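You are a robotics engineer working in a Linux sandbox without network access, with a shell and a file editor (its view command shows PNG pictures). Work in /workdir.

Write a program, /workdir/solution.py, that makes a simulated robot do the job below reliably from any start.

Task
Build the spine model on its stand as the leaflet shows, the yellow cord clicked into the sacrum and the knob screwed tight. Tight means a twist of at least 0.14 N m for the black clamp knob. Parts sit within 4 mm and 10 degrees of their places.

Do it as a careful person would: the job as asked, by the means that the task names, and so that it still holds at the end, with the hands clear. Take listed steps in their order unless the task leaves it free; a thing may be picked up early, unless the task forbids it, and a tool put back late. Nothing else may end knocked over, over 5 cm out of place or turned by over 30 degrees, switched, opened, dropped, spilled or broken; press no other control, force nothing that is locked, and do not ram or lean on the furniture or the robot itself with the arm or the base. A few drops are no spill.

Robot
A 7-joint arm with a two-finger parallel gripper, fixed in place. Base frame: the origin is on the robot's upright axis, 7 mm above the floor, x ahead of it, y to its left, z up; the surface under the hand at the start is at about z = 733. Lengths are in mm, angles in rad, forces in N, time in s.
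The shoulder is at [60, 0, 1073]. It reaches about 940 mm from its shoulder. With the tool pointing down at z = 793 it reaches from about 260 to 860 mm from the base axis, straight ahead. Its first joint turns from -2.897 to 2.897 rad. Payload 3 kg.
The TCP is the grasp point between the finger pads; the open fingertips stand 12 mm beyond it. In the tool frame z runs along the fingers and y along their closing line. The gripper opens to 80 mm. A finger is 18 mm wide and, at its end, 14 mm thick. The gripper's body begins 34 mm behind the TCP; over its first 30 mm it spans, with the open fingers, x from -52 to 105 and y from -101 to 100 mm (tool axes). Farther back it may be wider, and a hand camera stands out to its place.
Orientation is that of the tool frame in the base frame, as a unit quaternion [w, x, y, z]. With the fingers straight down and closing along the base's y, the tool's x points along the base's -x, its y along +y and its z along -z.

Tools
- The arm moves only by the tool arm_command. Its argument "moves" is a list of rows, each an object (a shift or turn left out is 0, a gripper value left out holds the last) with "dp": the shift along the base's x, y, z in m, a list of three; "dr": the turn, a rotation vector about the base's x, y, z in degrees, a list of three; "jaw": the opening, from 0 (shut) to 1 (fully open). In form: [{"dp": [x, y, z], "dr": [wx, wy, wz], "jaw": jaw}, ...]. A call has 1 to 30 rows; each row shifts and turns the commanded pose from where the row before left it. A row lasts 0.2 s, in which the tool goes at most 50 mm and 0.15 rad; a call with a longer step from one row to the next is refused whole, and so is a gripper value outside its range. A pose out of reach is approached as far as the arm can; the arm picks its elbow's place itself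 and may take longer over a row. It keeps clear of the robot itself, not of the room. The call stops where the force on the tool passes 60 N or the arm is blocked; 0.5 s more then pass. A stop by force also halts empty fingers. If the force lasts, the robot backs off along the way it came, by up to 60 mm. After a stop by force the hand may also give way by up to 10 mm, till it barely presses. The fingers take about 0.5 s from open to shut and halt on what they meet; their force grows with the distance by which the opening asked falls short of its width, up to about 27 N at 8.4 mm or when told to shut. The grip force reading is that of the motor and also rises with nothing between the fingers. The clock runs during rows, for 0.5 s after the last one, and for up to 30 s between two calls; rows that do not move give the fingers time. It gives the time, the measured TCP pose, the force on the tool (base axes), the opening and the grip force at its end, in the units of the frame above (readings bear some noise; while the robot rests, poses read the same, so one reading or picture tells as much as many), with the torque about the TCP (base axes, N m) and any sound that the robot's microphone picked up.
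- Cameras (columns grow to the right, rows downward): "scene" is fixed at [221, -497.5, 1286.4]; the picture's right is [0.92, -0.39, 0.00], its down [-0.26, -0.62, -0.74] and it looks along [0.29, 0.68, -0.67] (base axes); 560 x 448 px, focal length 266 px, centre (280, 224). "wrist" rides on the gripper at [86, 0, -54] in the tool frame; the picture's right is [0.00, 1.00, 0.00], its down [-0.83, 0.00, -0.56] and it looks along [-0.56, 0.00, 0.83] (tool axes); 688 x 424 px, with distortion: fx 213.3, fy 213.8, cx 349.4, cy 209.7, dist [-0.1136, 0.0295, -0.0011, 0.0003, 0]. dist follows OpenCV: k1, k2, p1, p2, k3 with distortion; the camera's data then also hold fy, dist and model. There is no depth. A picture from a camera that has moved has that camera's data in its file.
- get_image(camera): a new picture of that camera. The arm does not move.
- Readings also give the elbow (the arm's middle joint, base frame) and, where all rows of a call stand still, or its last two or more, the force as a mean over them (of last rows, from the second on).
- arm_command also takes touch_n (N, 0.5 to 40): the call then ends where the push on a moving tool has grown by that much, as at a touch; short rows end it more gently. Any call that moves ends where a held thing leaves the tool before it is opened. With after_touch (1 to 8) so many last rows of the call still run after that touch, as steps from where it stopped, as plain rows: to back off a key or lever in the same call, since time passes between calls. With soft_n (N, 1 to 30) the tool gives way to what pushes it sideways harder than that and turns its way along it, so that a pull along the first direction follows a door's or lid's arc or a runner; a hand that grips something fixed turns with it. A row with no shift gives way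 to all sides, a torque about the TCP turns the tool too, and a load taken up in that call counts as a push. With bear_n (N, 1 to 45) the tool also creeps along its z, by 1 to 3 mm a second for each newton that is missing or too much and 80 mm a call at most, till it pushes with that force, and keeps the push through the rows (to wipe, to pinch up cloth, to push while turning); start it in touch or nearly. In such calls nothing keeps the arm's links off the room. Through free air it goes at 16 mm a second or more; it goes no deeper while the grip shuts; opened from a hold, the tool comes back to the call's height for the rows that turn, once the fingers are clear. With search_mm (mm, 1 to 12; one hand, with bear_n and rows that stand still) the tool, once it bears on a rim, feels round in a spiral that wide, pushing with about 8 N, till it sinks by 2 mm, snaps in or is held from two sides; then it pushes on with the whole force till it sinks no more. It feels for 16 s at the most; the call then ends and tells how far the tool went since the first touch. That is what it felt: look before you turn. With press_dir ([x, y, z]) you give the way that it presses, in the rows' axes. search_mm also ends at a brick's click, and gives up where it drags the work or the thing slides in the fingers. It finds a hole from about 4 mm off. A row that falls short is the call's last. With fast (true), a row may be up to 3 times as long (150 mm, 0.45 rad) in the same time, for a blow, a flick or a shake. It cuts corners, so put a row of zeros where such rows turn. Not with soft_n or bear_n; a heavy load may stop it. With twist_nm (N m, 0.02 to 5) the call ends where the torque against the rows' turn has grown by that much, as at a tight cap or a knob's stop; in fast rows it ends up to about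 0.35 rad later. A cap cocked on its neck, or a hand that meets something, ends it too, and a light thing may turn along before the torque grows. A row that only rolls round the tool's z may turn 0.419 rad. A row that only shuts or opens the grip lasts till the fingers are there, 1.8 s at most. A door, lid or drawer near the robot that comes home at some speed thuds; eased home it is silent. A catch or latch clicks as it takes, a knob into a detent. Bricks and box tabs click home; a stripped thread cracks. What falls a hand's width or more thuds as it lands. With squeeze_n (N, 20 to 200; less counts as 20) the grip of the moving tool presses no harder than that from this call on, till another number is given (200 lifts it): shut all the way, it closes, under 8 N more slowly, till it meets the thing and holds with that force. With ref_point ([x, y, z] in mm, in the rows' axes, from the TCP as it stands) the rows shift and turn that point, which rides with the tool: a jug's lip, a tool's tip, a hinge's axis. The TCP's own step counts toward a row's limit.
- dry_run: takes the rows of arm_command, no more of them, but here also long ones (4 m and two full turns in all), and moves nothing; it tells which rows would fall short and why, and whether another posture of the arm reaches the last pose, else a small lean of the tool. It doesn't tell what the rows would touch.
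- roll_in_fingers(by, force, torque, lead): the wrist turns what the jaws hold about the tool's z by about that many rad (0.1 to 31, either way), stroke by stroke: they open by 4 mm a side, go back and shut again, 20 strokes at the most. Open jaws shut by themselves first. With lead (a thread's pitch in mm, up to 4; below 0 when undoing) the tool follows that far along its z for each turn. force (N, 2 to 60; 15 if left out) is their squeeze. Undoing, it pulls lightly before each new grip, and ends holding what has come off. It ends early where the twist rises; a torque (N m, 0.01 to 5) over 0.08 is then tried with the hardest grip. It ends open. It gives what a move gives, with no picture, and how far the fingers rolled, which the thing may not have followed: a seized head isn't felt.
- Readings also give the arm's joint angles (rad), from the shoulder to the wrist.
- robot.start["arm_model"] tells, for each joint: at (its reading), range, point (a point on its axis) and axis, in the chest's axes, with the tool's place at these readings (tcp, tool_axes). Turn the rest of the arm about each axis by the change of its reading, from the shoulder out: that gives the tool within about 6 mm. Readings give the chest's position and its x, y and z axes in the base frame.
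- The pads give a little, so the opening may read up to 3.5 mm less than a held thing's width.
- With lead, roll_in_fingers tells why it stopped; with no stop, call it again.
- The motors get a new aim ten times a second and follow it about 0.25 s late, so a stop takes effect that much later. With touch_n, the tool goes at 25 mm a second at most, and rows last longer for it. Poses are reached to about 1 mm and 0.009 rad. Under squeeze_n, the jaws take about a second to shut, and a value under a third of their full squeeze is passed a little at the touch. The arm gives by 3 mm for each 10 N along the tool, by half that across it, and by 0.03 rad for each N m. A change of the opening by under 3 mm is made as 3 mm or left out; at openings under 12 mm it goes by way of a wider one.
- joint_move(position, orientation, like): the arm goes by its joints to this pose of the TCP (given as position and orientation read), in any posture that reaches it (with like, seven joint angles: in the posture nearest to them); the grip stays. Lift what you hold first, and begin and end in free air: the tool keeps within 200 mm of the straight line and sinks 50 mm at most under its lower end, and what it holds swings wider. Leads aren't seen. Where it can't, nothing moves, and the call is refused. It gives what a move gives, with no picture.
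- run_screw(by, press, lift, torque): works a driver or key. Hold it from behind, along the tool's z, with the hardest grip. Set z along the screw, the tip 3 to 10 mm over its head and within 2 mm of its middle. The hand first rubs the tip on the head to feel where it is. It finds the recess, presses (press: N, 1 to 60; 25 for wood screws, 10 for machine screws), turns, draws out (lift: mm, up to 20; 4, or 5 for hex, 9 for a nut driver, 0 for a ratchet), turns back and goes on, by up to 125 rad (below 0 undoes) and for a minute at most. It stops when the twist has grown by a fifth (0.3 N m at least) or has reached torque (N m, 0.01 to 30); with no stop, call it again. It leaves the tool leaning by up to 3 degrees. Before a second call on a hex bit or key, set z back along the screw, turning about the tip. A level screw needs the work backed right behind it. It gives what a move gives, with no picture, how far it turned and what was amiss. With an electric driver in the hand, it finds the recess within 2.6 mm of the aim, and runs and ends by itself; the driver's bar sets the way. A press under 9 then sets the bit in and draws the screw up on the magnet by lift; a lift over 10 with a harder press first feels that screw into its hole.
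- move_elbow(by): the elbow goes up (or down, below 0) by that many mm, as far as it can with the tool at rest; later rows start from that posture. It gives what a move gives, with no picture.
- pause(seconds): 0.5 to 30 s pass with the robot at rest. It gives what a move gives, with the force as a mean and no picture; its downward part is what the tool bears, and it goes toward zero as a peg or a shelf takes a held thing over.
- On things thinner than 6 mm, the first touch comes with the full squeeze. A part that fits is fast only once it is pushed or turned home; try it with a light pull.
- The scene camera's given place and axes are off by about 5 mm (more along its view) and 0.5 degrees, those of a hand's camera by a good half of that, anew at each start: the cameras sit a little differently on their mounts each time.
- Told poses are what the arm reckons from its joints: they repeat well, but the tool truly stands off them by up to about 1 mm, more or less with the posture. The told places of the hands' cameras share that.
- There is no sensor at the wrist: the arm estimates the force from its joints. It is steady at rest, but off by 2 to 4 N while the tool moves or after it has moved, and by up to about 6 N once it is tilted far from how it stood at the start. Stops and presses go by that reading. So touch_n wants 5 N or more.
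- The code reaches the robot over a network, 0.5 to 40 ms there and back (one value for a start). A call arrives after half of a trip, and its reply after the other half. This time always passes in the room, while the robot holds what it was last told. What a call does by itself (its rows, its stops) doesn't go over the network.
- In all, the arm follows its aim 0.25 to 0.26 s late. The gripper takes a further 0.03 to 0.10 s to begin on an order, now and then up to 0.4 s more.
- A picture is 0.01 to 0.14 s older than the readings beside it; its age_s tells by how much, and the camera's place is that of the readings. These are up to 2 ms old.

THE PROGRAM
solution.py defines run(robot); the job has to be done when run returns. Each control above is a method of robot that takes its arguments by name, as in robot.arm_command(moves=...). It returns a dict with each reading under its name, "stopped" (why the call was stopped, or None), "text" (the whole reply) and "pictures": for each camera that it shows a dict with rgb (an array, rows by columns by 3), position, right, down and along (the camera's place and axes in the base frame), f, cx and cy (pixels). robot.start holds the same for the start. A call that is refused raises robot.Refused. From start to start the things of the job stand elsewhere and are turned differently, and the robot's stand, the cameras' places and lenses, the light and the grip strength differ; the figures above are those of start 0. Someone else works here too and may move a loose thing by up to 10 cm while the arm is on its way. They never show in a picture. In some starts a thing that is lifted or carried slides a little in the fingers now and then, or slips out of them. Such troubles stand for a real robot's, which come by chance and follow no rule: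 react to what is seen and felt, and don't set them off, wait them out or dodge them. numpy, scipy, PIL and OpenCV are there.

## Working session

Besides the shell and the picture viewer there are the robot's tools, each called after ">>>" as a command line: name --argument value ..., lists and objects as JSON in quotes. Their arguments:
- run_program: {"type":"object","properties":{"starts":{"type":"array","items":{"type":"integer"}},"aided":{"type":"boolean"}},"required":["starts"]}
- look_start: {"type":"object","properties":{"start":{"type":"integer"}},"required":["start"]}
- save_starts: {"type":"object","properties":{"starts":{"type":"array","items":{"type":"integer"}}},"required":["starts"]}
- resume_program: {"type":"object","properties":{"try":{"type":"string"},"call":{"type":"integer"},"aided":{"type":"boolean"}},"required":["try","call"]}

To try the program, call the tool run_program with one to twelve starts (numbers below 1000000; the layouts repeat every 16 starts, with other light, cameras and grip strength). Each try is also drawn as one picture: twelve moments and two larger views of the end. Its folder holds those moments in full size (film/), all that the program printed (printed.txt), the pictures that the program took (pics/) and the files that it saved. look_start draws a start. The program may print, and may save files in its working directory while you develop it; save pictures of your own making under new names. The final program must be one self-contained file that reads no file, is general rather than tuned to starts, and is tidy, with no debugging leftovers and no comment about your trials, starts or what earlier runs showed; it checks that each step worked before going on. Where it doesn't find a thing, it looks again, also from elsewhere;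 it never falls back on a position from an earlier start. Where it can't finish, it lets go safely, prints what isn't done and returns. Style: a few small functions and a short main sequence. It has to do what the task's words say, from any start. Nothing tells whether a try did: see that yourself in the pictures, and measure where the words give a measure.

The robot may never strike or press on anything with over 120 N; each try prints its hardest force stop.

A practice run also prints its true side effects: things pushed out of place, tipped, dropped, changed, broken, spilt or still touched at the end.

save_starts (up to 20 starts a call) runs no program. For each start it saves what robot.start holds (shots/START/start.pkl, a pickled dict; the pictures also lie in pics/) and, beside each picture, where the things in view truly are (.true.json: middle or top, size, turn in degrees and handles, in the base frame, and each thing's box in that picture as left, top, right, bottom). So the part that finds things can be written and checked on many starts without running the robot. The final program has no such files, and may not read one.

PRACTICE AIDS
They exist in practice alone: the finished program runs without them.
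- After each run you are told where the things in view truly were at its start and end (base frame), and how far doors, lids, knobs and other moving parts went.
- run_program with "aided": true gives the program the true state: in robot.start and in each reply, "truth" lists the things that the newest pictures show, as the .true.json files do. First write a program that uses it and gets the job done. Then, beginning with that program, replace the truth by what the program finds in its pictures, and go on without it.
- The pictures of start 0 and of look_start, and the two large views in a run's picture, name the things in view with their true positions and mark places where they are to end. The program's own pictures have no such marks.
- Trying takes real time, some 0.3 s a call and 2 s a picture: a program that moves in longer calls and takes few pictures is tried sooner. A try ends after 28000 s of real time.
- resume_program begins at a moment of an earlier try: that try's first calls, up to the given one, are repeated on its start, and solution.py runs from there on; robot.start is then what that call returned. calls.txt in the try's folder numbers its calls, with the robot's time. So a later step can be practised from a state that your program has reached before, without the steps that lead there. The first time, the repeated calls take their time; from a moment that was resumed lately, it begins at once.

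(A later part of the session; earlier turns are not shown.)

```bash
cd /workdir; cat src/g_survey.py src/h_find.py src/i_hold.py
```

```text
# ---------------------------------------------------------------- looking round

TABLE_MIDDLE, TABLE_HALF = (550, 0), 950  # the square that is searched


def overview(arm, height, radius):
    """Pictures of the whole table from high above, and the table's colour."""
    def shoot(azimuth):
        pose = hand_pose(turn("z", azimuth) @ [radius, 0, 0] + [*arm.chain.shoulder[:2], height], azimuth, 12)
        if not arm.swing(pose, arm.chain.postures(pose, [0])[0]):
            raise Trouble("the arm was stopped while looking round")
        return arm.picture()

    def is_table(picture, azimuth, distance):
        spot = turn("z", azimuth) @ [distance, 0, 0] + [*arm.chain.shoulder[:2], height - 390]
        bare, seen = picture.sample(colour_mask(picture, colour, "table").astype(np.float32),
                                    Grid(spot, 80, 8).points)
        return (bare * seen).sum() > 0.3 * seen.sum()

    arm.shift(UP * max(height - arm.pose[2, 3], 0))
    pictures = [arm.picture(), shoot(0)]
    colour = np.median(pictures[1].colour[30:250, 170:520].reshape(-1, 3), axis=0)
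    for side in (-1, 1):
        pictures.append(shoot(side * 20))
        for azimuth in (side * 40, side * 60):
            if not any(is_table(pictures[-1], azimuth + side * 15, radius + more) for more in (0, 200)):
                break
            pictures.append(shoot(azimuth))
    return pictures, colour


def survey(arm, radius):
    """Find the table, the stand and every part, roughly."""
    guess = arm.chain.shoulder[2] - 333
    pictures, colour = overview(arm, guess + 390, radius)
    bench = Bench(colour, guess)
    map_table(bench, pictures, Grid([*TABLE_MIDDLE, bench.z], 1300, 4.0))
    set_stand(bench, find_stand(bench, pictures, TABLE_MIDDLE, TABLE_HALF, [0, 1, 2, 3, 4]))
    list_parts(bench, pictures)
    kinds, needed = [part.kind for part in bench.loose], [kind_of(name) for name in ORDER]
    missing = sorted({kind for kind in needed if kinds.count(kind) < needed.count(kind)})
    if "cord" in missing or len(kinds) < len(needed) - 2:
        raise Trouble("could not make out every " + ", ".join(missing))
    return bench, pictures


def list_parts(bench, pictures):
    """Note all loose parts that the pictures show."""
    cord = "cord" not in bench.built and find_cord(bench, pictures, TABLE_MIDDLE, TABLE_HALF)
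    bench.loose = [cord] if cord else [part for part in bench.loose if part.name in ("cord", "holder")]
    spotted = spot_parts(bench, pictures, TABLE_MIDDLE, TABLE_HALF)
    spotted += filter(None, [find_knob(bench, pictures, TABLE_MIDDLE, TABLE_HALF)])
    bench.loose += filter(None, (locate_in(bench, pictures, part) for part in spotted))
    log('parts', [p.name for p in bench.loose])


def set_stand(bench, values):
    bench.stand, bench.scale = Part("stand", values[:3], values[3]), values[4]
    bench.z = values[2] - bench.height("stand")
    bench.tip = np.append(values[:2], bench.z + ROD_HEIGHT * bench.scale)
    for part in bench.loose:
        part.at[2] = bench.z + bench.height(part.name)


def calibrate(arm, bench, pictures):
    """Look at a disc from all sides, then find the camera's true place from the holes seen."""
    discs = [part for part in bench.loose if part.kind == "disc"]
    tall = [bench.stand] + [part for part in bench.loose if part.name == "cord"]
    disc = max(discs, key=lambda d: min(240, *(apart(d.at, t.at) for t in tall))
               - 0.5 * abs(apart(d.at, arm.chain.shoulder) - 480))
    azimuth = bearing(disc.at - arm.chain.shoulder)
    for yaw, lean in ((-95, 0), (-5, 0), (0, 30), (90, 0), (170, 0)):
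        pictures.append(look_from(arm, bench, (
            hand_pose(disc.at + UP * height, azimuth + yaw + aside, lean)
            for height in (45, 80) for aside in (0, 20, -20))))
    pictures[:] = filter(None, pictures)
    for reach in (8.0, 2.5):
        adjust_mount(arm.mount, bench, pictures, reach)
    close = [p for p in pictures if np.linalg.norm(p.camera[:3, 3] - disc.at) < 220]
    holes = [find_hole(picture, disc.at, 2, 3.7 * bench.scale) for picture in close]
    log('disc', disc, bench.z, [h if h is None else h - disc.at for h in holes])
    if sum(hole is not None for hole in holes) < max(len(close) - 1, 3):
        raise Trouble("the disc that was looked at has been moved")
    set_stand(bench, find_stand(bench, pictures, bench.stand.at, 200, [0, 1, 3, 4]))


def adjust_mount(mount, bench, pictures, reach):
    """Fit the mount's error and the holes' places so that all sightings agree."""
    parts = [part for part in bench.loose if part.kind in ("disc", "vertebra", "sacrum")]
    sightings = []
    for picture in pictures:
        holes = [(index, find_hole(picture, part.at, reach, 3.7 * bench.scale))
                 for index, part in enumerate(parts) if views_of([picture], part.at, 10, 0.6)]
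        holes = [(index, hole) for index, hole in holes if hole is not None]
        if holes:
            indices, points = map(np.array, zip(*holes))
            doubt = np.hypot(0.2, 60 / np.linalg.norm(points - picture.camera[:3, 3], axis=1))
            sightings.append((picture, indices, picture.project(points), doubt[:, None]))
    before = np.array([part.at for part in parts])
    doubts = np.ravel([(15, 15, bench.height(part.name) / 20) for part in parts])

    def misses(numbers):
        mount[:] = pose_of(numbers[:3], Rotation.from_rotvec(numbers[3:6] / 500).as_matrix())
        points = before + numbers[6:].reshape(-1, 3)
        return np.concatenate([((picture.project(points[indices]) - pixels) / doubt).ravel()
                               for picture, indices, pixels, doubt in sightings]
                              + [numbers[:6] / 3, numbers[6:] / doubts])

    result = least_squares(misses, np.zeros(6 + before.size), loss="soft_l1", max_nfev=30)
    if np.median(np.abs(misses(result.x))) > 2:
        raise Trouble("the pictures do not agree with each other")
    for part, at in zip(parts, before + result.x[6:].reshape(-1, 3)):
        part.at = at


def feel_height(arm, bench, point):
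    """The true height of a surface that is believed to be at a point, by the shut fingertips."""
    arm.jaws(0)
    azimuth = bearing(point - arm.chain.shoulder)
    pose = go_to(arm, bench, (hand_pose(point + UP * 40, azimuth + yaw) for yaw in (0, 45, -45, 90, -90, 135)))
    if pose is None or arm.line(shifted(pose, UP * -52), 1.8, touch_n=7):
        raise Trouble("nothing was felt where the pictures showed it")
    height = arm.pose[2, 3] - 12
    arm.line(pose)
    arm.jaws(80)
    log('felt', point, height)
    return height


def measure_rod(arm, bench):
    """Feel the rod's height, which gives the kit's scale, and see where exactly it stands."""
    scale = (feel_height(arm, bench, bench.tip) - bench.z) / ROD_HEIGHT
    set_stand(bench, np.array([*bench.tip[:2], bench.z + HEIGHT["stand"] * scale, bench.stand.yaw, scale]))
    pictures = look_round(arm, bench, bench.tip, 4)
    plate = find_stand(bench, pictures, bench.stand.at, 240, [0, 1, 3])
    rod, share = fit_pole(pictures, [*plate[:2], bench.tip[2]], ROD_RADIUS * scale, np.arange(3, 60, 1.5), [0, 1])
    log('rod', plate, bench.tip, rod, share)
    if apart(plate, bench.tip) > 15:
        raise Trouble("the stand has been moved")
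    bench.rod_offset = (rod - plate)[:2] * (share > 0.3 and apart(rod, plate) < 3.5)
    set_stand(bench, plate + [*bench.rod_offset, 0, 0, 0])


def stand_seen(bench, pictures, yaw):
    """The stand's place, yaw and scale in new pictures; a light stand gets nudged by the work."""
    values, share = fit_outline(pictures, plate_model(), [*bench.stand.at, yaw, bench.scale], [0, 1, 3], (12, 6, 3, 2))
    if share < 0.4:
        values = find_stand(bench, pictures, bench.stand.at, 240, [0, 1, 3])
    values = values + [*bench.rod_offset, 0, 0, 0]
    log('stand', values[:2] - bench.tip[:2], round(values[3] - bench.stand.yaw, 1), round(share, 2))
    return values


def check_stand(arm, bench):
    """Look at the stand from all sides and note where it is now; returns the pictures."""
    for _ in range(3):
        pictures = look_round(arm, bench, bench.tip, 4)
        values = stand_seen(bench, pictures, bench.stand.yaw)
        moved = max(apart(values, bench.tip), abs(wrap(values[3] - bench.stand.yaw)))
        if moved > 0.6:
            set_stand(bench, values)
        if moved < 10:
            return pictures
    raise Trouble("the stand does not keep its place")


def prepare(arm):
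    """Survey the table, calibrate the camera and measure the rod; all again if that fails."""
    for radius in (600, 560, 640, 500, 600):
        bench, arm.mount = None, np.eye(4)
        try:
            bench, pictures = survey(arm, radius)
            spot = free_spots(arm, bench, bench.posts(), bench.stand.at)[0]
            level = feel_height(arm, bench, spot) + bench.height("stand")
            set_stand(bench, np.array([*bench.stand.at[:2], level, bench.stand.yaw, bench.scale]))
            calibrate(arm, bench, pictures)
            measure_rod(arm, bench)
            return bench
        except Trouble as trouble:
            print(f"Looking again: {trouble}.")
            if bench:
                rise(arm, bench)
    raise Trouble("the kit could not be made out")


def measure_cord(arm, bench, guess, length):
    """The top of the upright cord near the guess, or None."""
    pictures = look_round(arm, bench, guess, 3)
    values, share = fit_pole(pictures, guess, CORD_RADIUS * bench.scale, np.geomspace(16, length, 30), [0, 1, 3, 4])
    log('cord', guess, values[:3], values[3:] * 230, share)
    yellow = [picture.sample(colour_mask(picture, bench.colour, "yellow") * 1.0,
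                             [values[:3] - np.outer(range(5, 60), UP)])[0].mean() for picture in pictures]
    return values[:3] if share > 0.5 and np.mean(yellow) > 0.4 else None


def look_at(arm, bench, part):
    """Look closely at a part and note its exact pose; tells whether it is there."""
    if part.name == "cord":
        top = measure_cord(arm, bench, part.at, 170)
        found = top is not None and Part("cord", top)
    else:
        picture = look_from(arm, bench, over(arm, part.at, (130, 200, 300, 400)))
        found = picture and locate(bench, picture, part, 12)
    log('look_at', part, found)
    if found:
        part.name, part.at, part.yaw = found.name, found.at, found.yaw
    return bool(found)


def search(arm, bench, radius):
    """Look over the whole table again, and note where the loose things are now."""
    rise(arm, bench)
    pictures, _ = overview(arm, bench.z + 390, radius)
    list_parts(bench, pictures)
    bones = [part for part in bench.loose if part.kind == "vertebra"]
    if {part.name for part in bones} != set(VERTEBRAE) - set(bench.built):
        for part in bones:
            look_at(arm, bench, part)


def find(arm, bench, name):
    """The nearest loose part of that name, freshly measured."""
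    for radius in (600, 540, 640, 500):
        parts = [part for part in bench.loose if part.name == name]
        part = min(parts, key=lambda p: apart(p.at, bench.stand.at), default=None)
        if not part or not look_at(arm, bench, part):
            search(arm, bench, radius)
        elif part.name == name:
            return part
    raise Trouble(f"the {name} was not found")


# ---------------------------------------------------------------- taking hold

PAD = 7.5           # from the TCP on to where the pads meet a part
GUIDE_LEAN = -50    # leaning this far, the hand can follow a part all the way down the rod
FLAT_LEAN = 65      # and so it can leaning this far the other way, with the camera on top
UPRIGHT_DEPTH = 28  # how far under the rod's tip an upright hand can bring a part's top
# The point between the pads in the part's frame, the hand's yaws, the width (None: the oval's)
# and a cost. The first grip fits the part; the others only serve to bring it nearer.
GRIPS = {"disc": [((0, 0, -3), (90,), 47.5, 1), ((0, 0, -3), (0,), 32.8, 0), ((0, 0, -3), (25, -25), 35.5, 4)],
         "vertebra": [((0, 0, -9), (90,), None, 1), ((0, 0, -14), (90, -90), None, 0),
                      ((0, 0, -14), (75, -75, 105, -105), None, 3),
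                      ((-18, 12, -14), (0, 180), 53, 6), ((18, 12, -14), (0, 180), 53, 6)],
         "sacrum": [((0, 11.3, -7), (0, 180), 57, 1), ((0, 11.3, -16), (0, 180), 57, 0)],
         "cord": [((0, 0, -23), (90, 75, 105), 10, 0)],
         "knob": [((0, 0, -8.5), range(0, 360, 45), 28, 0)]}
LEANS = (0, 5, -5, 12, -12, 22, -22, 32, -32, 42, 50)
FITTING_LEANS = {"disc": (0, -10, 10, -20), "vertebra": (0, -12, 12, -24, 24, -36), "cord": LEANS,
                 "sacrum": (GUIDE_LEAN, -42, FLAT_LEAN, -32, 0), "knob": (0,)}
TURNS = {"disc": (0, 180), "cord": range(0, 360, 30), "knob": range(0, 360, 45)}  # that change nothing
# Balls that cover a part, in its own frame.
BODY = {"disc": [(x, 0, -5, 17) for x in (-8, 8)], "knob": [(0, 0, -9, 16)],
        "vertebra": [(x, y, -12, 22) for x, y in ((-9, 0), (9, 0), (-24, 30), (24, 30), (0, 42))],
        "sacrum": [(x, 10, -25, 33) for x in (-24, 0, 24)],
        "cord": [(0, 0, -z, 8) for z in range(0, 231, 10)]}


@dataclass
class Hold:
    """How a part is taken, and where it goes."""
    part: Part
    grip: np.ndarray    # the tool's pose in the part's frame
    width: float
    to_part: Way
    to_goal: Way

    def opening(self, margin):
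        return min(self.width + 2 * margin, 80)

    def in_tool(self, points):
        return place(np.linalg.inv(self.grip), points)


def grip_at(point, yaw, lean):
    return hand_pose(point, yaw, lean) @ upright(UP * -PAD, 0)


def leaned(pose, degrees):
    """The tool's pose once it has leaned over about the point between the pads."""
    return pose @ pose_of(UP * PAD, turn("y", degrees)) @ upright(UP * -PAD, 0)


def lean_of(pose):
    return np.degrees(np.arctan2(pose[2, 0], -pose[2, 2]))


def lowest_point(pose):
    """The height of the lowest corner of the fingertips, the camera and the cable's plug."""
    return place(pose, [(9, 0, 12), (-9, 0, 12), (102, 0, -57), (-53, 0, -45)])[:, 2].min()


def length_of(bench, name):
    return CORD_LENGTH * bench.scale if name == "cord" else bench.height(name)


def load_of(bench, part, grip):
    balls = np.array(BODY[part.kind]) * bench.scale
    return np.column_stack([place(np.linalg.inv(grip), balls[:, :3]), balls[:, 3]]).tolist()


def entry_pose(bench, name):
    """A part's pose where its lower end just meets the rod, or the cord's its socket."""
    return upright((bench.socket if name == "cord" else bench.tip) + UP * length_of(bench, name), bench.stand.yaw)


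def paths_to_seat(bench, name, grip):
    """The tool's poses from where it lets a part go up to over the rod, the deepest path first."""
    entry, length = entry_pose(bench, name) @ grip, length_of(bench, name)
    above = [entry, shifted(entry, UP * 22)]
    if name in ("cord", "knob"):
        return [[shifted(entry, UP * -bench.scale * (SOCKET_DEPTH if name == "cord" else 8)), *above]]
    depth = bench.tip[2] - bench.stack_top()
    top = shifted(entry, UP * -min(length + UPRIGHT_DEPTH + grip[2, 3] - 4.5, depth))
    if depth - length - UPRIGHT_DEPTH < 30:
        return [[top, *above]]
    lean = GUIDE_LEAN - lean_of(top) if lean_of(top) < FLAT_LEAN - 1 else 0
    seat = entry[2, 3] - depth + (5 if kind_of(name) == "disc" else 0)
    return [[*(shifted(leaned(top, lean), UP * z) for z in np.linspace(seat + gap - top[2, 3], 0, 5)),
             leaned(top, lean - 3 * (lean < -1)), leaned(top, lean * 0.75), leaned(top, lean / 2), top, *above]
            for gap in (0, 12, 30, 55, 85, 125) if seat + gap < top[2, 3]] + [[top, *above]]


def plan_hold(arm, bench, part, goals, grips, leans, posts):
    """The best hold that can be taken at the part and brought to a goal, or None.

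    goals gives, for a grip, the tool's paths down to the goal in order of preference."""
    best, least, scale, ways = None, np.inf, bench.scale, {}

    def way(poses, opening, load):
        key = np.round(poses[0] + 0.0, 2).astype(str).tobytes(), round(lean_of(poses[-1]))
        if key not in ways:
            ways[key] = way_to(arm.chain, bench, poses, posts, opening, load)
        return ways[key]

    for lean, (point, yaws, width, base) in product(leans, grips):
        base += min(abs(lean - leans[0]) / 6, leans.index(lean) * 1.5)
        width = (width or 2 * OVAL[part.name][0] - 1) * scale
        for yaw, spin in product(yaws, TURNS.get(part.kind, (0,))):
            grip = grip_at(np.multiply(point, scale), yaw, lean)
            too_low = max(bench.z + 2.5 - lowest_point(part.pose @ grip), 0)
            if too_low > 6 or best and base + best.to_goal.cost > least - 0.3:
                break
            grip = shifted(grip, UP * too_low)
            grasp, load = upright(part.at, part.yaw + spin) @ grip, load_of(bench, part, grip)
            to_part = way([shifted(grasp, UP * up) for up in (0, 30, 60)], min(width + 24, 80), load)
            for rank, path in enumerate(goals(grip) if to_part else []):
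                cost = base + to_part.cost + 2 * rank
                to_goal = cost < least and way(path, min(width + 12, 80), load)
                if to_goal and cost + to_goal.cost < least:
                    best, least = Hold(part, grip, width, to_part, to_goal), cost + to_goal.cost
    return best


def plan_fitting(arm, bench, part, posts):
    return plan_hold(arm, bench, part, lambda grip: paths_to_seat(bench, part.name, grip),
                     GRIPS[part.kind][:1], FITTING_LEANS[part.kind], posts)


def free_spots(arm, bench, posts, near):
    """A few places on the table within easy reach, the roomiest first."""
    spots = [np.append(arm.chain.shoulder[:2], bench.z) + turn("z", azimuth) @ [radius, 0, 0]
             for radius in range(400, 676, 25) for azimuth in range(-80, 81, 3)]

    def room(spot):
        gaps = np.hypot(*(posts[:, :2] - spot[:2]).T) - posts[:, 2] - 70 * (posts[:, 3] > bench.z + 70)
        return min(gaps.min(), bench.inside(spot) - 20, 90) - apart(spot, near) / 40

    chosen = []
    for spot in sorted(spots, key=room, reverse=True):
        if all(apart(spot, other) > 70 for other in chosen) and (not chosen or room(spot) > 55):
            chosen.append(spot)
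    return chosen[:3]


def plan_fetching(arm, bench, part, posts):
    """A hold that brings a part to a free place from which it can be fitted, or None."""
    for spot, spin in product(free_spots(arm, bench, posts, part.at), (0, 90, -90, 180)):
        there = Part(part.name, spot + UP * bench.height(part.name), part.yaw + spin)
        hold = plan_fitting(arm, bench, there, posts) and plan_hold(
            arm, bench, part, lambda grip: [[shifted(there.pose @ grip, UP * up) for up in (0, 30, 60)]],
            GRIPS[part.kind], LEANS, posts)
        if hold:
            return hold
    return None


def pick_up(arm, bench, hold):
    """Take a part and lift it clear of its neighbours."""
    part, (grasp, near, above, _) = hold.part, hold.to_part.poses
    arm.jaws(hold.opening(12))
    travel(arm, bench, hold.to_part)
    if not still_there(bench, arm.picture(), part):
        raise Trouble(f"the {part.name} has been moved")
    arm.settle(near, within=0.8)
    if not arm.line(shifted(grasp, UP), 4, touch_n=10):
        arm.line(above, 15)
        raise Trouble(f"the fingers met something beside the {part.name}")
    arm.settle(grasp)
    pose = grasp @ np.linalg.inv(hold.grip)
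    arm.jaws(0)
    slip = (np.linalg.inv(grasp) @ arm.pose)[1, 3]
    hold.grip = np.linalg.inv(pose) @ shifted(arm.pose, -slip * arm.pose[:3, 1])
    log('grip', part.name, arm.opening, hold.width, hold.grip[:3, 3], round(lean_of(grasp)))
    if not -4 < arm.opening - hold.width < 2:
        arm.jaws(hold.opening(12))
        arm.line(above, 15)
        raise Trouble(f"the fingers did not close on the {part.name}")
    hold.width = arm.opening; arm.picture()
    bench.loose.remove(part)
    if part.name == "cord":
        bench.loose.append(Part("holder", part.at))
    arm.load = load_of(bench, part, hold.grip)
    if not arm.shift(UP * 60, 12):
        raise Trouble(f"the {part.name} did not come up")


def check_grip(arm, hold):
    if arm.opening < hold.width - 6:
        arm.load = []
        raise Trouble(f"the {hold.part.name} slipped out of the fingers")


def still_there(bench, picture, part):
    if part.name == "cord":
        values, share = fit_outline([picture], pole_model(CORD_RADIUS * bench.scale, np.arange(16, 170, 5.0)),
                                    [*part.at, 0, 0], [0, 1], (1.5,))
        return share > 0.5
    values, share = fit_outline([picture], oval_model(part.name), [*part.at, part.yaw, bench.scale], [0, 1], (2, 1))
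    log('still', part.name, values[:3] - part.at, share)
    return share > 0.3 and apart(values, part.at) < 3


def let_go(arm, hold):
    arm.jaws(hold.opening(6))
    arm.load = []


def put_down(arm, bench, hold, way):
    """Set the held part on the table at the foot of a way."""
    check_grip(arm, hold)
    travel(arm, bench, way)
    arm.settle(way.poses[-2], within=0.8)
    arm.line(shifted(way.poses[0], UP * -1), 2.5, touch_n=8)
    check_grip(arm, hold)
    pose = arm.pose @ np.linalg.inv(hold.grip)
    let_go(arm, hold)
    hold.part.at[:2], hold.part.yaw = pose[:2, 3], bearing(pose[:3, 0])
    bench.loose.append(hold.part)
    arm.shift(UP * 60, 15)
```

```bash
cd /workdir; cat src/j_fit.py dbg.py x12.py main.py rep.py base.py lg.sh
```

```text
# ---------------------------------------------------------------- building

STROKE = 270        # the wrist's turn with one grip on the knob
FREE_TURNS = 5.0    # that the knob surely makes before it seats
# Mean twists (N m) over so many rough readings that show the knob to be past 0.14 N m.
TIGHT = ((1, 0.42), (2, 0.3), (12, 0.17))


def feed(arm, bench, hold, level, step=2.0, push=10, slack=3.0):
    """Lower the hand to a level; where the held part catches, try a little to each side in turn."""
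    goal = shifted(arm.pose, UP * (level - arm.pose[2, 3]))
    mouth = hold.in_tool(UP * -length_of(bench, hold.part.name))
    axis, twists = place(goal, mouth), (0,) if hold.part.kind in TURNS else (3, -3, 0)
    for offset, twist in zip([*circle(6) * 0.9, *circle(12) * 1.9, *circle(15) * 3, 0], cycle(twists)):
        arm.shift(UP * (goal[2, 3] - arm.pose[2, 3]), step, touch_n=push)
        short = arm.pose[2, 3] - goal[2, 3]
        log('feed', hold.part.name, round(short, 1), arm.reply['force'], bool(arm.reply['stopped']))
        check_grip(arm, hold)
        if short < slack:
            return
        arm.shift(UP * 3)
        arm.settle(upright(axis + offset + UP * (short + 3), twist) @ shifted(goal, -axis), mouth, rounds=2)
    raise Trouble(f"the {hold.part.name} did not go on")


def lean_to(arm, lean):
    """Lean the hand while the rod keeps the part upright, so that it turns between the pads."""
    angle = lean - lean_of(arm.pose)
    count = 1 + int(abs(angle) / 3)
    arm.send([{"dr": (arm.pose[:3, 1] * angle / count).tolist()}] * count,
             ref_point=(arm.pose[:3, 2] * PAD).tolist())


def thread(arm, bench, hold):
    """Put a part over the rod and guide it down to its seat."""
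    seat, top = hold.to_goal.poses[0], hold.to_goal.poses[-4]
    feed(arm, bench, hold, top[2, 3])
    if seat is not top:
        if lean_of(top) > lean_of(seat) + 1:
            lean_to(arm, GUIDE_LEAN - 3)
            lean_to(arm, GUIDE_LEAN)    # coming back frees the part, which has cocked on the rod
        steps, ok = arm.chain.follow(arm.joints[None], np.array([hold.to_goal.poses[4::-1]]))
        log('model', ok, steps[0, -1], arm.chain.clearance(steps[0], bench.posts(), []).min())
        feed(arm, bench, hold, seat[2, 3], 5, 16, 5)
        log('real ', ok, arm.joints, 'gap', round(place(arm.pose, UP * PAD)[2] - place(hold.grip, UP * PAD)[2] - bench.height(hold.part.name) - bench.stack_top(), 1))
    let_go(arm, hold)


def plug_cord(arm, bench, hold):
    """Push the cord down into the sacrum till it is heard to click."""
    level, arm.sounds = hold.to_goal.poses[0][2, 3], ""
    feed(arm, bench, hold, arm.pose[2, 3] - 15, 1.5, 8, 5)
    arm.shift(UP * (level + 4 - arm.pose[2, 3]), 2, touch_n=15)
    while "snap" not in arm.sounds and "click" not in arm.sounds:
        if arm.reply["force"][2] > 50 or arm.pose[2, 3] < level - 22:
            raise Trouble("the cord did not click in")
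        arm.shift(UP * -3, 1)
    let_go(arm, hold)


def tighten(arm, bench, yaw, idle):
    """Turn the knob on by a stroke in small steps; tells whether it came tight.

    Then the twist rises over the idle one, or the stand turns along though it is held down."""
    twists = []
    for _ in range(STROKE // 10):
        arm.roll(10, 2.6, twist_nm=0.35)
        twists.append(arm.reply["moment"][2] - idle)
        before, yaw = yaw, stand_seen(bench, [arm.picture()], yaw - 2)[3]
        log('tighten', round(twists[-1], 2), round(yaw, 1), arm.reply['force'], knob_truth())
        if wrap(before - yaw) > 7 or any(sum(twists[-count:]) > count * twist for count, twist in TIGHT):
            return True
    return False


def screw_knob(arm, bench, hold):
    """Run the knob down its thread stroke by stroke, bearing on it to keep the stand in place."""
    feed(arm, bench, hold, hold.to_goal.poses[0][2, 3], 1.5, 8, 5.5)
    level, places, twists = arm.pose[2, 3], [], []
    for stroke in range(12):
        let_go(arm, hold)
        arm.roll(np.degrees(arm.chain.low[6] + 0.35 - arm.joints[6]))
        places.append(stand_seen(bench, [arm.picture()], places[-1][3] if places else bench.stand.yaw))
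        centre = bench.tip[:2] + (places[-1] - places[0])[:2] * (apart(places[-1], places[0]) > 0.8)
        arm.settle(hand_pose([*centre, level - stroke * STROKE / 360], bearing(arm.pose[:3, 1]) - 90))
        arm.jaws(0)
        check_grip(arm, hold)
        rest = arm.reply["force"][2]
        arm.shift(UP * -10, 2.6)
        free = np.clip(FREE_TURNS * 360 * bench.scale - stroke * STROKE, 0, STROKE)
        if free:
            arm.roll(free)
            twists.append(arm.reply["moment"][2])
        log('stroke', stroke, twists[-1], arm.reply['force'], knob_truth())
        tight = not free and tighten(arm, bench, places[-1][3], np.median(twists))
        arm.shift(UP * np.clip((arm.reply["force"][2] - rest) / 2.6, 2, 10), 2.6)
        if tight:
            return let_go(arm, hold)
    raise Trouble("the knob did not come tight")


def draw_back(arm, hold):
    """Take the hand off the stand the way it came, with the part if that is still held."""
    top, above = hold.to_goal.poses[-4], hold.to_goal.poses[-2]
    if not arm.load:
        arm.jaws(hold.opening(6))
    if abs(lean_of(arm.pose) - lean_of(top)) > 4:
        arm.shift(UP * (leaned(top, lean_of(arm.pose) - lean_of(top))[2, 3] - arm.pose[2, 3]), 5 if arm.load else 25)
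        lean_to(arm, lean_of(top))
    arm.shift(UP * (above[2, 3] - arm.pose[2, 3]), 5 if arm.load else 20)


def inspect(arm, bench, name):
    """See that a part is in its place, and note that."""
    bench.built.append(name)
    if name == "cord":
        measure_cord(arm, bench, bench.socket + UP * (CORD_LENGTH - SOCKET_DEPTH) * bench.scale, 150)
    log('inspect', name)
    pictures = check_stand(arm, bench)
    if name == "sacrum":
        guess = place(bench.stand.pose, np.array([0, CORD_OFFSET, HEIGHT[name]]) * bench.scale)
        holes = [find_hole(picture, guess, 4, 5.6 * bench.scale) for picture in pictures]
        log('socket', guess, holes)
        bench.socket = np.mean([hole for hole in holes if hole is not None] or [guess], 0)


def put_on(arm, bench, hold):
    """Bring the held part to the stand and fit it."""
    name = hold.part.name
    travel(arm, bench, hold.to_goal)
    arm.picture()
    check_grip(arm, hold)
    try:
        arm.settle(shifted(entry_pose(bench, name) @ hold.grip, UP * 5), hold.in_tool(UP * -length_of(bench, name)))
        {"cord": plug_cord, "knob": screw_knob}.get(name, thread)(arm, bench, hold)
        log('seated', name); arm.picture()
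    finally:
        draw_back(arm, hold)
    inspect(arm, bench, name)


def fit(arm, bench, name):
    """Do one step of the leaflet; a part that lies badly for it is only brought nearer."""
    part = find(arm, bench, name)
    posts = bench.posts(without=part)
    direct = plan_fitting(arm, bench, part, posts)
    hold = direct or plan_fetching(arm, bench, part, posts)
    if not hold:
        raise Trouble(f"the {name} is out of reach")
    try:
        pick_up(arm, bench, hold)
        if direct:
            put_on(arm, bench, hold)
        else:
            put_down(arm, bench, hold, hold.to_goal)
    finally:
        if arm.load:
            put_down(arm, bench, hold, hold.to_part)


def can_guide(arm, bench, shift):
    """Whether, with the stand shifted, the hand can guide the lowest bones nearly home."""
    shift = shift + 6 * unit((bench.tip - arm.chain.shoulder) * [1, 1, 0])

    def reaches(name, built):
        then = replace(bench, built=built, loose=[part for part in bench.loose if part.name not in built],
                       stand=replace(bench.stand, at=bench.stand.at + shift), tip=bench.tip + shift)
        point, yaws, *_ = GRIPS[kind_of(name)][0]
        return any(way_to(arm.chain, then, path, then.posts(), 70)
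                   for lean, yaw in product(FITTING_LEANS[kind_of(name)], yaws)
                   for path in paths_to_seat(then, name, grip_at(np.multiply(point, bench.scale), yaw, lean))[3:4])

    return reaches("sacrum", []) and reaches("L5", ORDER[:3])


def draw_stand_in(arm, bench):
    """Slide a stand that is too far off a little nearer, by the foot of its rod."""
    def is_free(shift):
        return all(apart(part.at, place(bench.stand.pose, (x, y, 0)) + shift) > radius + 30
                   for part in bench.loose for x, y, radius, _ in POSTS["stand"])

    inward = bearing(arm.chain.shoulder - bench.tip)
    shifts = [turn("z", inward + aside) @ [by, 0, 0] for by in (20, 35, 47, 65) for aside in (0, 20, -20)]
    shift = next((shift for shift in [0 * UP, *filter(is_free, shifts)] if can_guide(arm, bench, shift)), 0 * UP)
    grasps = [grip_at(bench.stand.at + UP * 60, inward + yaw, GUIDE_LEAN) for yaw in (120, -120, 90, -90, 180)]
    ways = (way_to(arm.chain, bench, [shifted(grasp, UP * up) for up in range(0, 301, 60)], bench.posts(), 40)
            for grasp in grasps)
    way = shift.any() and next(filter(None, ways), None)
    log('DRAW', shift, bool(way))
    if way:
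        arm.jaws(40)
        travel(arm, bench, way)
        if arm.line(way.poses[0], 15):
            arm.jaws(0)
            arm.shift(shift, 3)
            arm.jaws(40)
            bench.stand.at, bench.tip = bench.stand.at + shift, bench.tip + shift
        arm.shift(UP * (way.poses[-2][2, 3] - arm.pose[2, 3]), 20)
        check_stand(arm, bench)


def build(arm, bench):
    """Go through the leaflet's steps, with a few tries for each."""
    draw_stand_in(arm, bench)
    for step, name in enumerate(ORDER):
        for _ in range(6):
            save(arm, bench)
            try:
                fit(arm, bench, name)
            except Trouble as trouble:
                print(f"Trying again: {trouble}.")
                log('TROUBLE', trouble)
            if len(bench.built) > step:
                break
        else:
            raise Trouble(f"the {name} could not be fitted")




import pickle as _pk, time as _tm
np.set_printoptions(precision=2,suppress=True,linewidth=220)
_CALLS=[-1]; _PICS=[]; _LOG=open('log.txt','w'); _T0=_tm.time(); _TRUTH={}
def log(*a): print(*a,file=_LOG,flush=True)
def _picture(self):
    _CALLS[0]+=1
    o=self.robot.get_image(camera="wrist"); data=o["pictures"]["wrist"]; _TRUTH['t']=o.get('truth')
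    _PICS.append(dict(data={k:v for k,v in data.items() if k!='rgb'},tool=self.pose,opening=self.opening,mount=self.mount.copy(),truth=o.get('truth')))
    _pk.dump(_PICS,open('pics.pkl','wb')); log('   pic',len(_PICS)-1)
    p=Picture(data,self.pose,self.opening,self.mount); p.n=len(_PICS)-1
    return p
Arm.picture=_picture
_note=Arm.note
def _n(self,r):
    _CALLS[0]+=1
    _note(self,r)
    extra={k:(v if not isinstance(v,str) else v[:70]) for k,v in r.items() if k not in('time','position','force','moment','gripper_width','finger_force','stopped','text','pictures','truth','orientation','joint angles','elbow','chest position','chest axes','arm_model','mean force') and not k.startswith('joints')}
    log("   >",_CALLS[0],r["time"],'(%d)'%(_tm.time()-_T0),r['position'],'F',r['force'],'Mz',r['moment'][2],'w',r['gripper_width'],'q',self.joints,extra or '')
    return r
Arm.note=_n
def save(arm,bench):
    log('STEP',len(bench.built),'call',_CALLS[0])
    d={k:v for k,v in bench.__dict__.items()}; d['loose']=[p.__dict__ for p in bench.loose]; d['stand']=[bench.stand.__dict__]
    _pk.dump(d,open('bench.pkl','wb')); _pk.dump((d,arm.mount),open('state%d.pkl'%_CALLS[0],'wb'))
def restore(robot,run,call):
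    arm=Arm(robot); d,m=_pk.load(open(f'/workdir/runs/{run}/state{call}.pkl','rb')); arm.mount[:]=m; _CALLS[0]=call
    d['loose']=[Part(**p) for p in d['loose']]; d['stand']=Part(**d['stand'][0]); return arm,Bench(**d)
def knob_truth():
    return [(t['name'][:5],[int(c) for c in t['centre']],int(t['yaw']),t['tilt']) for t in _TRUTH['t'] or [] if 'knob' in t['name'] or 'stand' in t['name']]
def run(robot):
    arm, bench = Arm(robot), None
    try:
        bench = prepare(arm)
        build(arm, bench)
        save(arm,bench)
    except (Trouble, robot.Refused) as trouble:
        print(f"Stopped: {trouble}. Not done: {', '.join(ORDER[len(bench.built) if bench else 0:])}.")
    arm.picture()
def run(robot):
    arm, bench = Arm(robot), None
    try:
        bench = prepare(arm)
        build(arm, bench)
        rise(arm, bench)
        print("The spine model is built.")
    except (Trouble, robot.Refused) as trouble:
        print(f"Stopped: {trouble}. Not done: {', '.join(ORDER[len(bench.built) if bench else 0:])}.")
def rep(f,*pairs):
    f='src/'+f+'.py'; s=open(f).read()
    for a,b in zip(pairs[::2],pairs[1::2]):
        assert s.count(a)==1,(f,s.count(a),a[:60]); s=s.replace(a,b)
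    open(f,'w').write(s)
def fn(f,name,text):
    "replace a top-level def/class"
    import re
    f='src/'+f+'.py'; s=open(f).read()
    m=re.search(r'^(def|class) '+name+r'\b.*?(?=^\S|\Z)',s,re.S|re.M); assert m,name
    s=s[:m.start()]+(text.strip('\n')+'\n\n\n' if text.strip() else '')+s[m.end():]; open(f,'w').write(s)
import glob,sys,time,pickle,json
exec(''.join(open(f).read() for f in sorted(glob.glob('src/*.py'))))
from mont import mont
np.set_printoptions(precision=2,suppress=True,linewidth=220)
def START(n): return pickle.load(open(f'shots/{n}/start.pkl','rb'))
def RUN(r):
    d=f'runs/{r}'; meta=pickle.load(open(d+'/pics.pkl','rb')); fs=sorted(glob.glob(d+'/pics/*wrist.png'),key=lambda f:int(f.split('/')[-1].split('_')[0]))[-len(meta):]
    mount=meta[-1]['mount'].copy(); pics=[]
    for k,(m,f) in enumerate(zip(meta,fs)):
        data=dict(m['data']); data['rgb']=cv2.imread(f)[:,:,::-1]
        p=Picture(data,m['tool'],m['opening'],mount); p.n=k; p.truth=m['truth']; p.file=f; pics.append(p)
    return pics
def BENCH(r):
    d=pickle.load(open(f'runs/{r}/bench.pkl','rb')); d['loose']=[Part(**p) for p in d['loose']]; d['stand']=Part(**d['stand'][0]); return Bench(**d)
def bgr(p): return np.ascontiguousarray(np.asarray(p.data['rgb'])[:,:,::-1])
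def log(*a): print(*a)
#!/bin/bash
# lg.sh run [regex]
grep -v '^   ' runs/$1/log.txt | grep -E "${2:-.}" | sed -E 's/Part\(name=//g; s/np.float64//g; s/at=array//g; s/array//g; s/([0-9]\.[0-9]{2})[0-9]+/\1/g; s/ +/ /g; s/[()]//g'
```

```bash
cd /workdir; for s in 7 8 13 15; do echo == $s; ./lg.sh 024_start$s 'stroke|tighten|TROUBLE' | cut -c1-150 | awk '{a[NR]=$0} END{n=NR; for(i=1;i<=n;i++) if(a[i]!~/^tighten/ || i%9==0 || i>n-4) print a[i]}' | head -50; done
```

```text
== 7
stroke 0 0.06 [-1.3, 1.6, 13.8] ['model', [625, -68, 907], 100, 0, 'black', [635, -66, 1070], -161, 0]
stroke 1 0.02 [-4.8, 1.9, 12.8] ['model', [625, -68, 907], 100, 0, 'black', [635, -66, 1070], -70, 0]
stroke 2 -0.06 [-4.7, 2.5, 13.2] ['model', [625, -68, 907], 100, 0, 'black', [635, -66, 1069], 20, 0]
stroke 3 -0.01 [-2.7, 0.2, 12.3] ['model', [625, -68, 907], 100, 0, 'black', [635, -66, 1068], 111, 0]
stroke 4 0.03 [-2.8, 2.3, 13.1] ['model', [625, -68, 907], 100, 0, 'black', [635, -66, 1067], -159, 0]
stroke 5 0.03 [-1.4, 0.8, 13.6] ['model', [625, -68, 907], 100, 0, 'black', [636, -66, 1066], -67, 0]
stroke 6 0.05 [-4.9, 1.0, 13.9] ['model', [625, -68, 907], 100, 0, 'black', [636, -66, 1066], 23, 0]
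stroke 7 -0.03 [-2.2, 2.3, 15.5] ['model', [625, -68, 907], 100, 0, 'black', [636, -66, 1065], 114, 0]
stroke 8 -0.03 [-2.7, 0.5, 16.2] ['model', [625, -68, 907], 100, 0, 'black', [636, -66, 1065], 55, 0]
tighten -0.02 99.8 [-2.7, -1.1, 12.3] ['model', [625, -68, 907], 100, 0, 'black', [636, -66, 1064], -32, 0]
tighten -0.01 99.5 [-2.9, -1.6, 9.8] ['model', [625, -68, 907], 100, 0, 'black', [636, -66, 1064], -121, 0]
tighten -0.01 99.1 [0.5, 1.6, 10.4] ['model', [625, -68, 907], 100, 0, 'black', [636, -66, 1064], 151, 0]
stroke 9 -0.03 [-3.7, 1.2, 18.6] ['model', [625, -68, 907], 100, 0, 'black', [636, -66, 1064], 151, 0]
tighten -0.02 99.7 [-0.6, 1.3, 9.8] ['model', [625, -68, 907], 100, 0, 'black', [636, -66, 1064], 87, 0]
tighten 0.22 99.7 [-1.1, -0.5, 7.2] ['model', [625, -68, 907], 100, 0, 'black', [636, -66, 1064], 87, 0]
tighten 0.16 99.4 [1.5, 2.1, 6.6] ['model', [625, -68, 907], 100, 0, 'black', [636, -66, 1064], 87, 0]
tighten 0.32 99.1 [0.7, 1.1, 7.3] ['model', [625, -68, 907], 100, 0, 'black', [636, -66, 1064], 87, 0]
tighten 0.38 99.3 [-0.3, -0.3, 7.7] ['model', [625, -68, 907], 100, 0, 'black', [636, -66, 1064], 87, 0]
== 8
TROUBLE the grey disc slipped out of the fingers
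TROUBLE the L2 slipped out of the fingers
stroke 0 0.1 [-2.3, 0.5, 17.9] ['model', [620, -63, 887], 82, 0, 'black', [630, -65, 1034], -178, 0]
stroke 1 0.02 [-2.3, -0.4, 17.3] ['model', [620, -63, 887], 82, 0, 'black', [630, -65, 1033], -88, 0]
stroke 2 -0.02 [-1.6, -1.0, 15.9] ['model', [620, -63, 887], 82, 0, 'black', [630, -65, 1032], 2, 0]
stroke 3 -0.09 [0.6, -0.2, 18.7] ['model', [620, -63, 887], 82, 0, 'black', [630, -65, 1032], 92, 0]
stroke 4 -0.05 [-4.6, -1.8, 16.5] ['model', [620, -63, 887], 82, 0, 'black', [630, -65, 1031], -177, 0]
stroke 5 0.15 [-3.1, -1.6, 16.8] ['model', [620, -63, 887], 82, 0, 'black', [630, -65, 1030], -87, 0]
stroke 6 -0.01 [-4.0, 0.4, 18.6] ['model', [620, -63, 887], 82, 0, 'black', [630, -65, 1029], 3, 0]
stroke 7 -0.01 [-5.7, -0.5, 19.2] ['model', [620, -63, 887], 82, 0, 'black', [630, -65, 1029], -140, 0]
tighten 0.12 82.4 [-4.4, -1.7, 19.2] ['model', [620, -63, 887], 82, 0, 'black', [630, -65, 1029], 140, 0]
tighten -0.04 81.5 [-0.3, -3.2, 18.5] ['model', [620, -63, 887], 82, 0, 'black', [630, -65, 1028], 50, 0]
tighten -0.02 81.7 [-0.6, -2.2, 17.1] ['model', [620, -63, 887], 82, 0, 'black', [630, -65, 1028], -40, 0]
stroke 8 -0.01 [-6.0, 0.7, 19.1] ['model', [620, -63, 887], 82, 0, 'black', [630, -65, 1028], -50, 0]
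tighten 0.06 82.3 [-5.5, 0.3, 19.8] ['model', [620, -63, 887], 82, 0, 'black', [630, -65, 1028], -120, 0]
tighten 0.07 81.6 [-1.4, -0.6, 16.7] ['model', [620, -63, 887], 82, 0, 'black', [630, -65, 1028], 151, 0]
tighten 0.19 82.0 [-1.4, -1.0, 16.4] ['model', [620, -63, 887], 82, 0, 'black', [630, -65, 1027], 61, 0]
stroke 9 -0.01 [-5.6, -0.5, 18.5] ['model', [620, -63, 887], 82, 0, 'black', [630, -65, 1027], 47, 0]
tighten 0.07 82.2 [0.7, -1.7, 1.6] ['model', [620, -63, 887], 82, 0, 'black', [630, -65, 1027], 46, 0]
tighten -0.01 82.2 [-0.9, -1.1, -0.5] ['model', [620, -63, 887], 82, 0, 'black', [630, -65, 1027], 47, 0]
tighten -0.04 82.1 [-0.4, -1.1, -0.1] ['model', [620, -63, 887], 82, 0, 'black', [630, -65, 1027], 46, 0]
stroke 10 -0.01 [-4.7, -1.4, 19.4] ['model', [620, -63, 887], 82, 0, 'black', [630, -65, 1027], 46, 0]
tighten 0.03 81.8 [0.8, -0.8, 0.7] ['model', [620, -63, 887], 82, 0, 'black', [630, -65, 1027], 46, 0]
tighten 0.11 82.3 [0.4, -0.3, 0.5] ['model', [620, -63, 887], 82, 0, 'black', [630, -65, 1027], 46, 0]
tighten 0.11 82.2 [0.1, -0.7, 0.3] ['model', [620, -63, 887], 82, 0, 'black', [630, -65, 1027], 46, 0]
stroke 11 -0.01 [-5.4, 0.3, 19.9] ['model', [620, -63, 887], 82, 0, 'black', [630, -65, 1027], 46, 0]
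tighten -0.07 81.9 [-0.3, -1.2, -0.2] ['model', [620, -63, 887], 82, 0, 'black', [630, -65, 1027], 46, 0]
tighten -0.05 82.2 [-0.5, -1.0, -0.6] ['model', [620, -63, 887], 82, 0, 'black', [630, -65, 1027], 47, 0]
tighten 0.02 82.2 [-0.2, -0.9, -0.7] ['model', [620, -63, 887], 82, 0, 'black', [630, -65, 1027], 46, 0]
TROUBLE the knob did not come tight
TROUBLE the knob was not found
TROUBLE the knob was not found
TROUBLE the knob was not found
TROUBLE the knob was not found
TROUBLE the knob was not found
== 13
stroke 0 -0.06 [-6.0, -0.7, 16.3] ['model', [649, 158, 882], -69, 0, 'black', [640, 154, 1028], -147, 0]
stroke 1 -0.05 [-4.4, -1.5, 15.7] ['model', [649, 158, 882], -69, 0, 'black', [640, 154, 1027], -57, 0]
stroke 2 0.09 [-6.1, -1.4, 16.8] ['model', [649, 158, 882], -69, 0, 'black', [640, 154, 1027], 34, 0]
stroke 3 -0.05 [-6.5, 0.4, 16.6] ['model', [649, 158, 882], -69, 0, 'black', [640, 154, 1026], 123, 0]
stroke 4 0.15 [-2.2, -3.4, 16.3] ['model', [649, 158, 882], -69, 0, 'black', [640, 154, 1025], -147, 0]
stroke 5 0.04 [-1.6, -3.0, 14.6] ['model', [649, 158, 882], -69, 0, 'black', [640, 154, 1025], -57, 0]
stroke 6 0.1 [-6.0, 1.1, 15.4] ['model', [649, 158, 882], -69, 0, 'black', [640, 154, 1024], 34, 0]
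stroke 7 0.1 [-5.4, -1.4, 17.6] ['model', [649, 158, 882], -69, 0, 'black', [640, 154, 1023], -93, 0]
tighten 0.01 290.9 [-5.8, -1.4, 16.8] ['model', [649, 158, 882], -69, 0, 'black', [640, 154, 1023], -103, 0]
tighten -0.09 290.7 [-7.1, -3.0, 17.7] ['model', [649, 158, 882], -69, 0, 'black', [640, 154, 1023], 167, 0]
tighten 0.01 290.7 [-6.9, -1.3, 16.2] ['model', [649, 158, 882], -69, 0, 'black', [640, 154, 1023], 78, 0]
stroke 8 0.1 [-5.3, -1.1, 17.5] ['model', [649, 158, 882], -69, 0, 'black', [640, 154, 1023], -2, 0]
tighten 0.12 290.6 [-5.3, -0.1, 19.5] ['model', [649, 158, 882], -69, 0, 'black', [640, 154, 1022], -93, 0]
tighten -0.08 290.7 [-5.6, 0.1, 16.2] ['model', [649, 158, 882], -69, 0, 'black', [640, 154, 1022], 177, 0]
tighten 0.04 290.8 [-5.2, -0.6, 16.6] ['model', [649, 158, 882], -69, 0, 'black', [640, 154, 1022], 137, 0]
tighten 0.07 290.4 [-5.5, -0.8, 15.5] ['model', [649, 158, 882], -69, 0, 'black', [640, 154, 1022], 127, 0]
tighten 0.2 290.6 [-4.5, 0.0, 16.4] ['model', [649, 158, 882], -69, 0, 'black', [640, 154, 1022], 117, 0]
tighten 0.44 290.7 [-2.0, -1.7, 13.3] ['model', [649, 158, 882], -69, 0, 'black', [640, 154, 1022], 116, 0]
== 15
TROUBLE the sacrum was not found
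stroke 0 0.1 [-1.0, -0.1, 15.3] ['model', [624, 87, 885], 77, 0, 'black', [634, 84, 1034], -96, 0]
stroke 1 0.14 [-1.0, -0.5, 14.1] ['model', [624, 87, 885], 77, 0, 'black', [634, 84, 1034], -6, 0]
stroke 2 0.09 [-3.3, -0.4, 15.6] ['model', [624, 87, 885], 77, 0, 'black', [634, 84, 1033], 84, 0]
stroke 3 0.12 [-3.7, -2.9, 17.2] ['model', [624, 87, 885], 77, 0, 'black', [634, 84, 1032], 174, 0]
stroke 4 0.1 [-1.9, 0.5, 15.7] ['model', [624, 87, 885], 77, 0, 'black', [634, 84, 1031], -97, 0]
stroke 5 0.02 [-2.4, -3.2, 15.4] ['model', [624, 87, 885], 77, 0, 'black', [634, 84, 1031], -7, 0]
stroke 6 0.05 [-2.2, -1.0, 16.1] ['model', [624, 87, 885], 77, 0, 'black', [634, 84, 1030], 83, 0]
stroke 7 0.05 [-5.6, 0.8, 17.6] ['model', [624, 87, 885], 77, 0, 'black', [634, 84, 1029], -87, 0]
tighten 0.05 77.2 [-4.0, 2.1, 15.6] ['model', [624, 87, 885], 77, 0, 'black', [634, 84, 1029], -177, 0]
tighten -0.04 77.1 [-4.6, 1.0, 15.8] ['model', [624, 87, 885], 77, 0, 'black', [634, 84, 1029], 93, 0]
tighten 0.06 77.0 [-1.9, 0.2, 16.4] ['model', [624, 87, 885], 77, 0, 'black', [634, 84, 1029], 3, 0]
stroke 8 0.05 [-4.4, 1.8, 17.2] ['model', [624, 87, 885], 77, 0, 'black', [634, 84, 1029], 3, 0]
tighten -0.17 77.6 [-3.5, 0.9, 18.6] ['model', [624, 87, 885], 77, 0, 'black', [634, 84, 1028], -77, 0]
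tighten -0.06 77.2 [-0.8, 0.3, 13.5] ['model', [624, 87, 885], 77, 0, 'black', [634, 84, 1028], -167, 0]
tighten 0.02 77.6 [-1.2, 2.9, 14.6] ['model', [624, 87, 885], 77, 0, 'black', [634, 84, 1028], 103, 0]
stroke 9 0.05 [-8.0, -1.4, 17.9] ['model', [624, 87, 885], 77, 0, 'black', [634, 84, 1028], 93, 0]
tighten -0.03 77.5 [1.9, 1.4, -1.2] ['model', [624, 87, 885], 77, 0, 'black', [634, 84, 1028], 63, 0]
tighten -0.04 77.4 [-0.1, 2.2, -2.2] ['model', [624, 87, 885], 77, 0, 'black', [634, 84, 1028], 63, 0]
tighten -0.16 77.6 [1.0, 2.0, -1.1] ['model', [624, 87, 885], 77, 0, 'black', [634, 84, 1028], 63, 0]
stroke 10 0.05 [-5.7, -0.1, 17.6] ['model', [624, 87, 885], 77, 0, 'black', [634, 84, 1028], 63, 0]
tighten 0.03 77.2 [1.3, 1.6, -2.0] ['model', [624, 87, 885], 77, 0, 'black', [634, 84, 1028], 63, 0]
tighten -0.16 77.2 [-1.3, 2.5, -2.3] ['model', [624, 87, 885], 77, 0, 'black', [634, 84, 1028], 63, 0]
tighten -0.05 77.3 [-1.5, 1.2, -0.2] ['model', [624, 87, 885], 77, 0, 'black', [634, 84, 1028], 63, 0]
stroke 11 0.05 [-3.8, 0.8, 17.9] ['model', [624, 87, 885], 77, 0, 'black', [634, 84, 1028], 63, 0]
tighten -0.02 77.4 [1.4, 0.5, -1.1] ['model', [624, 87, 885], 77, 0, 'black', [634, 84, 1028], 63, 0]
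tighten 0.03 77.3 [-0.4, 1.0, -1.9] ['model', [624, 87, 885], 77, 0, 'black', [634, 84, 1028], 63, 0]
tighten -0.04 77.2 [-0.4, 2.3, -2.2] ['model', [624, 87, 885], 77, 0, 'black', [634, 84, 1028], 64, 0]
TROUBLE the knob did not come tight
TROUBLE the knob was not found
TROUBLE the knob was not found
TROUBLE the knob was not found
TROUBLE the knob was not found
TROUBLE the knob was not found
```

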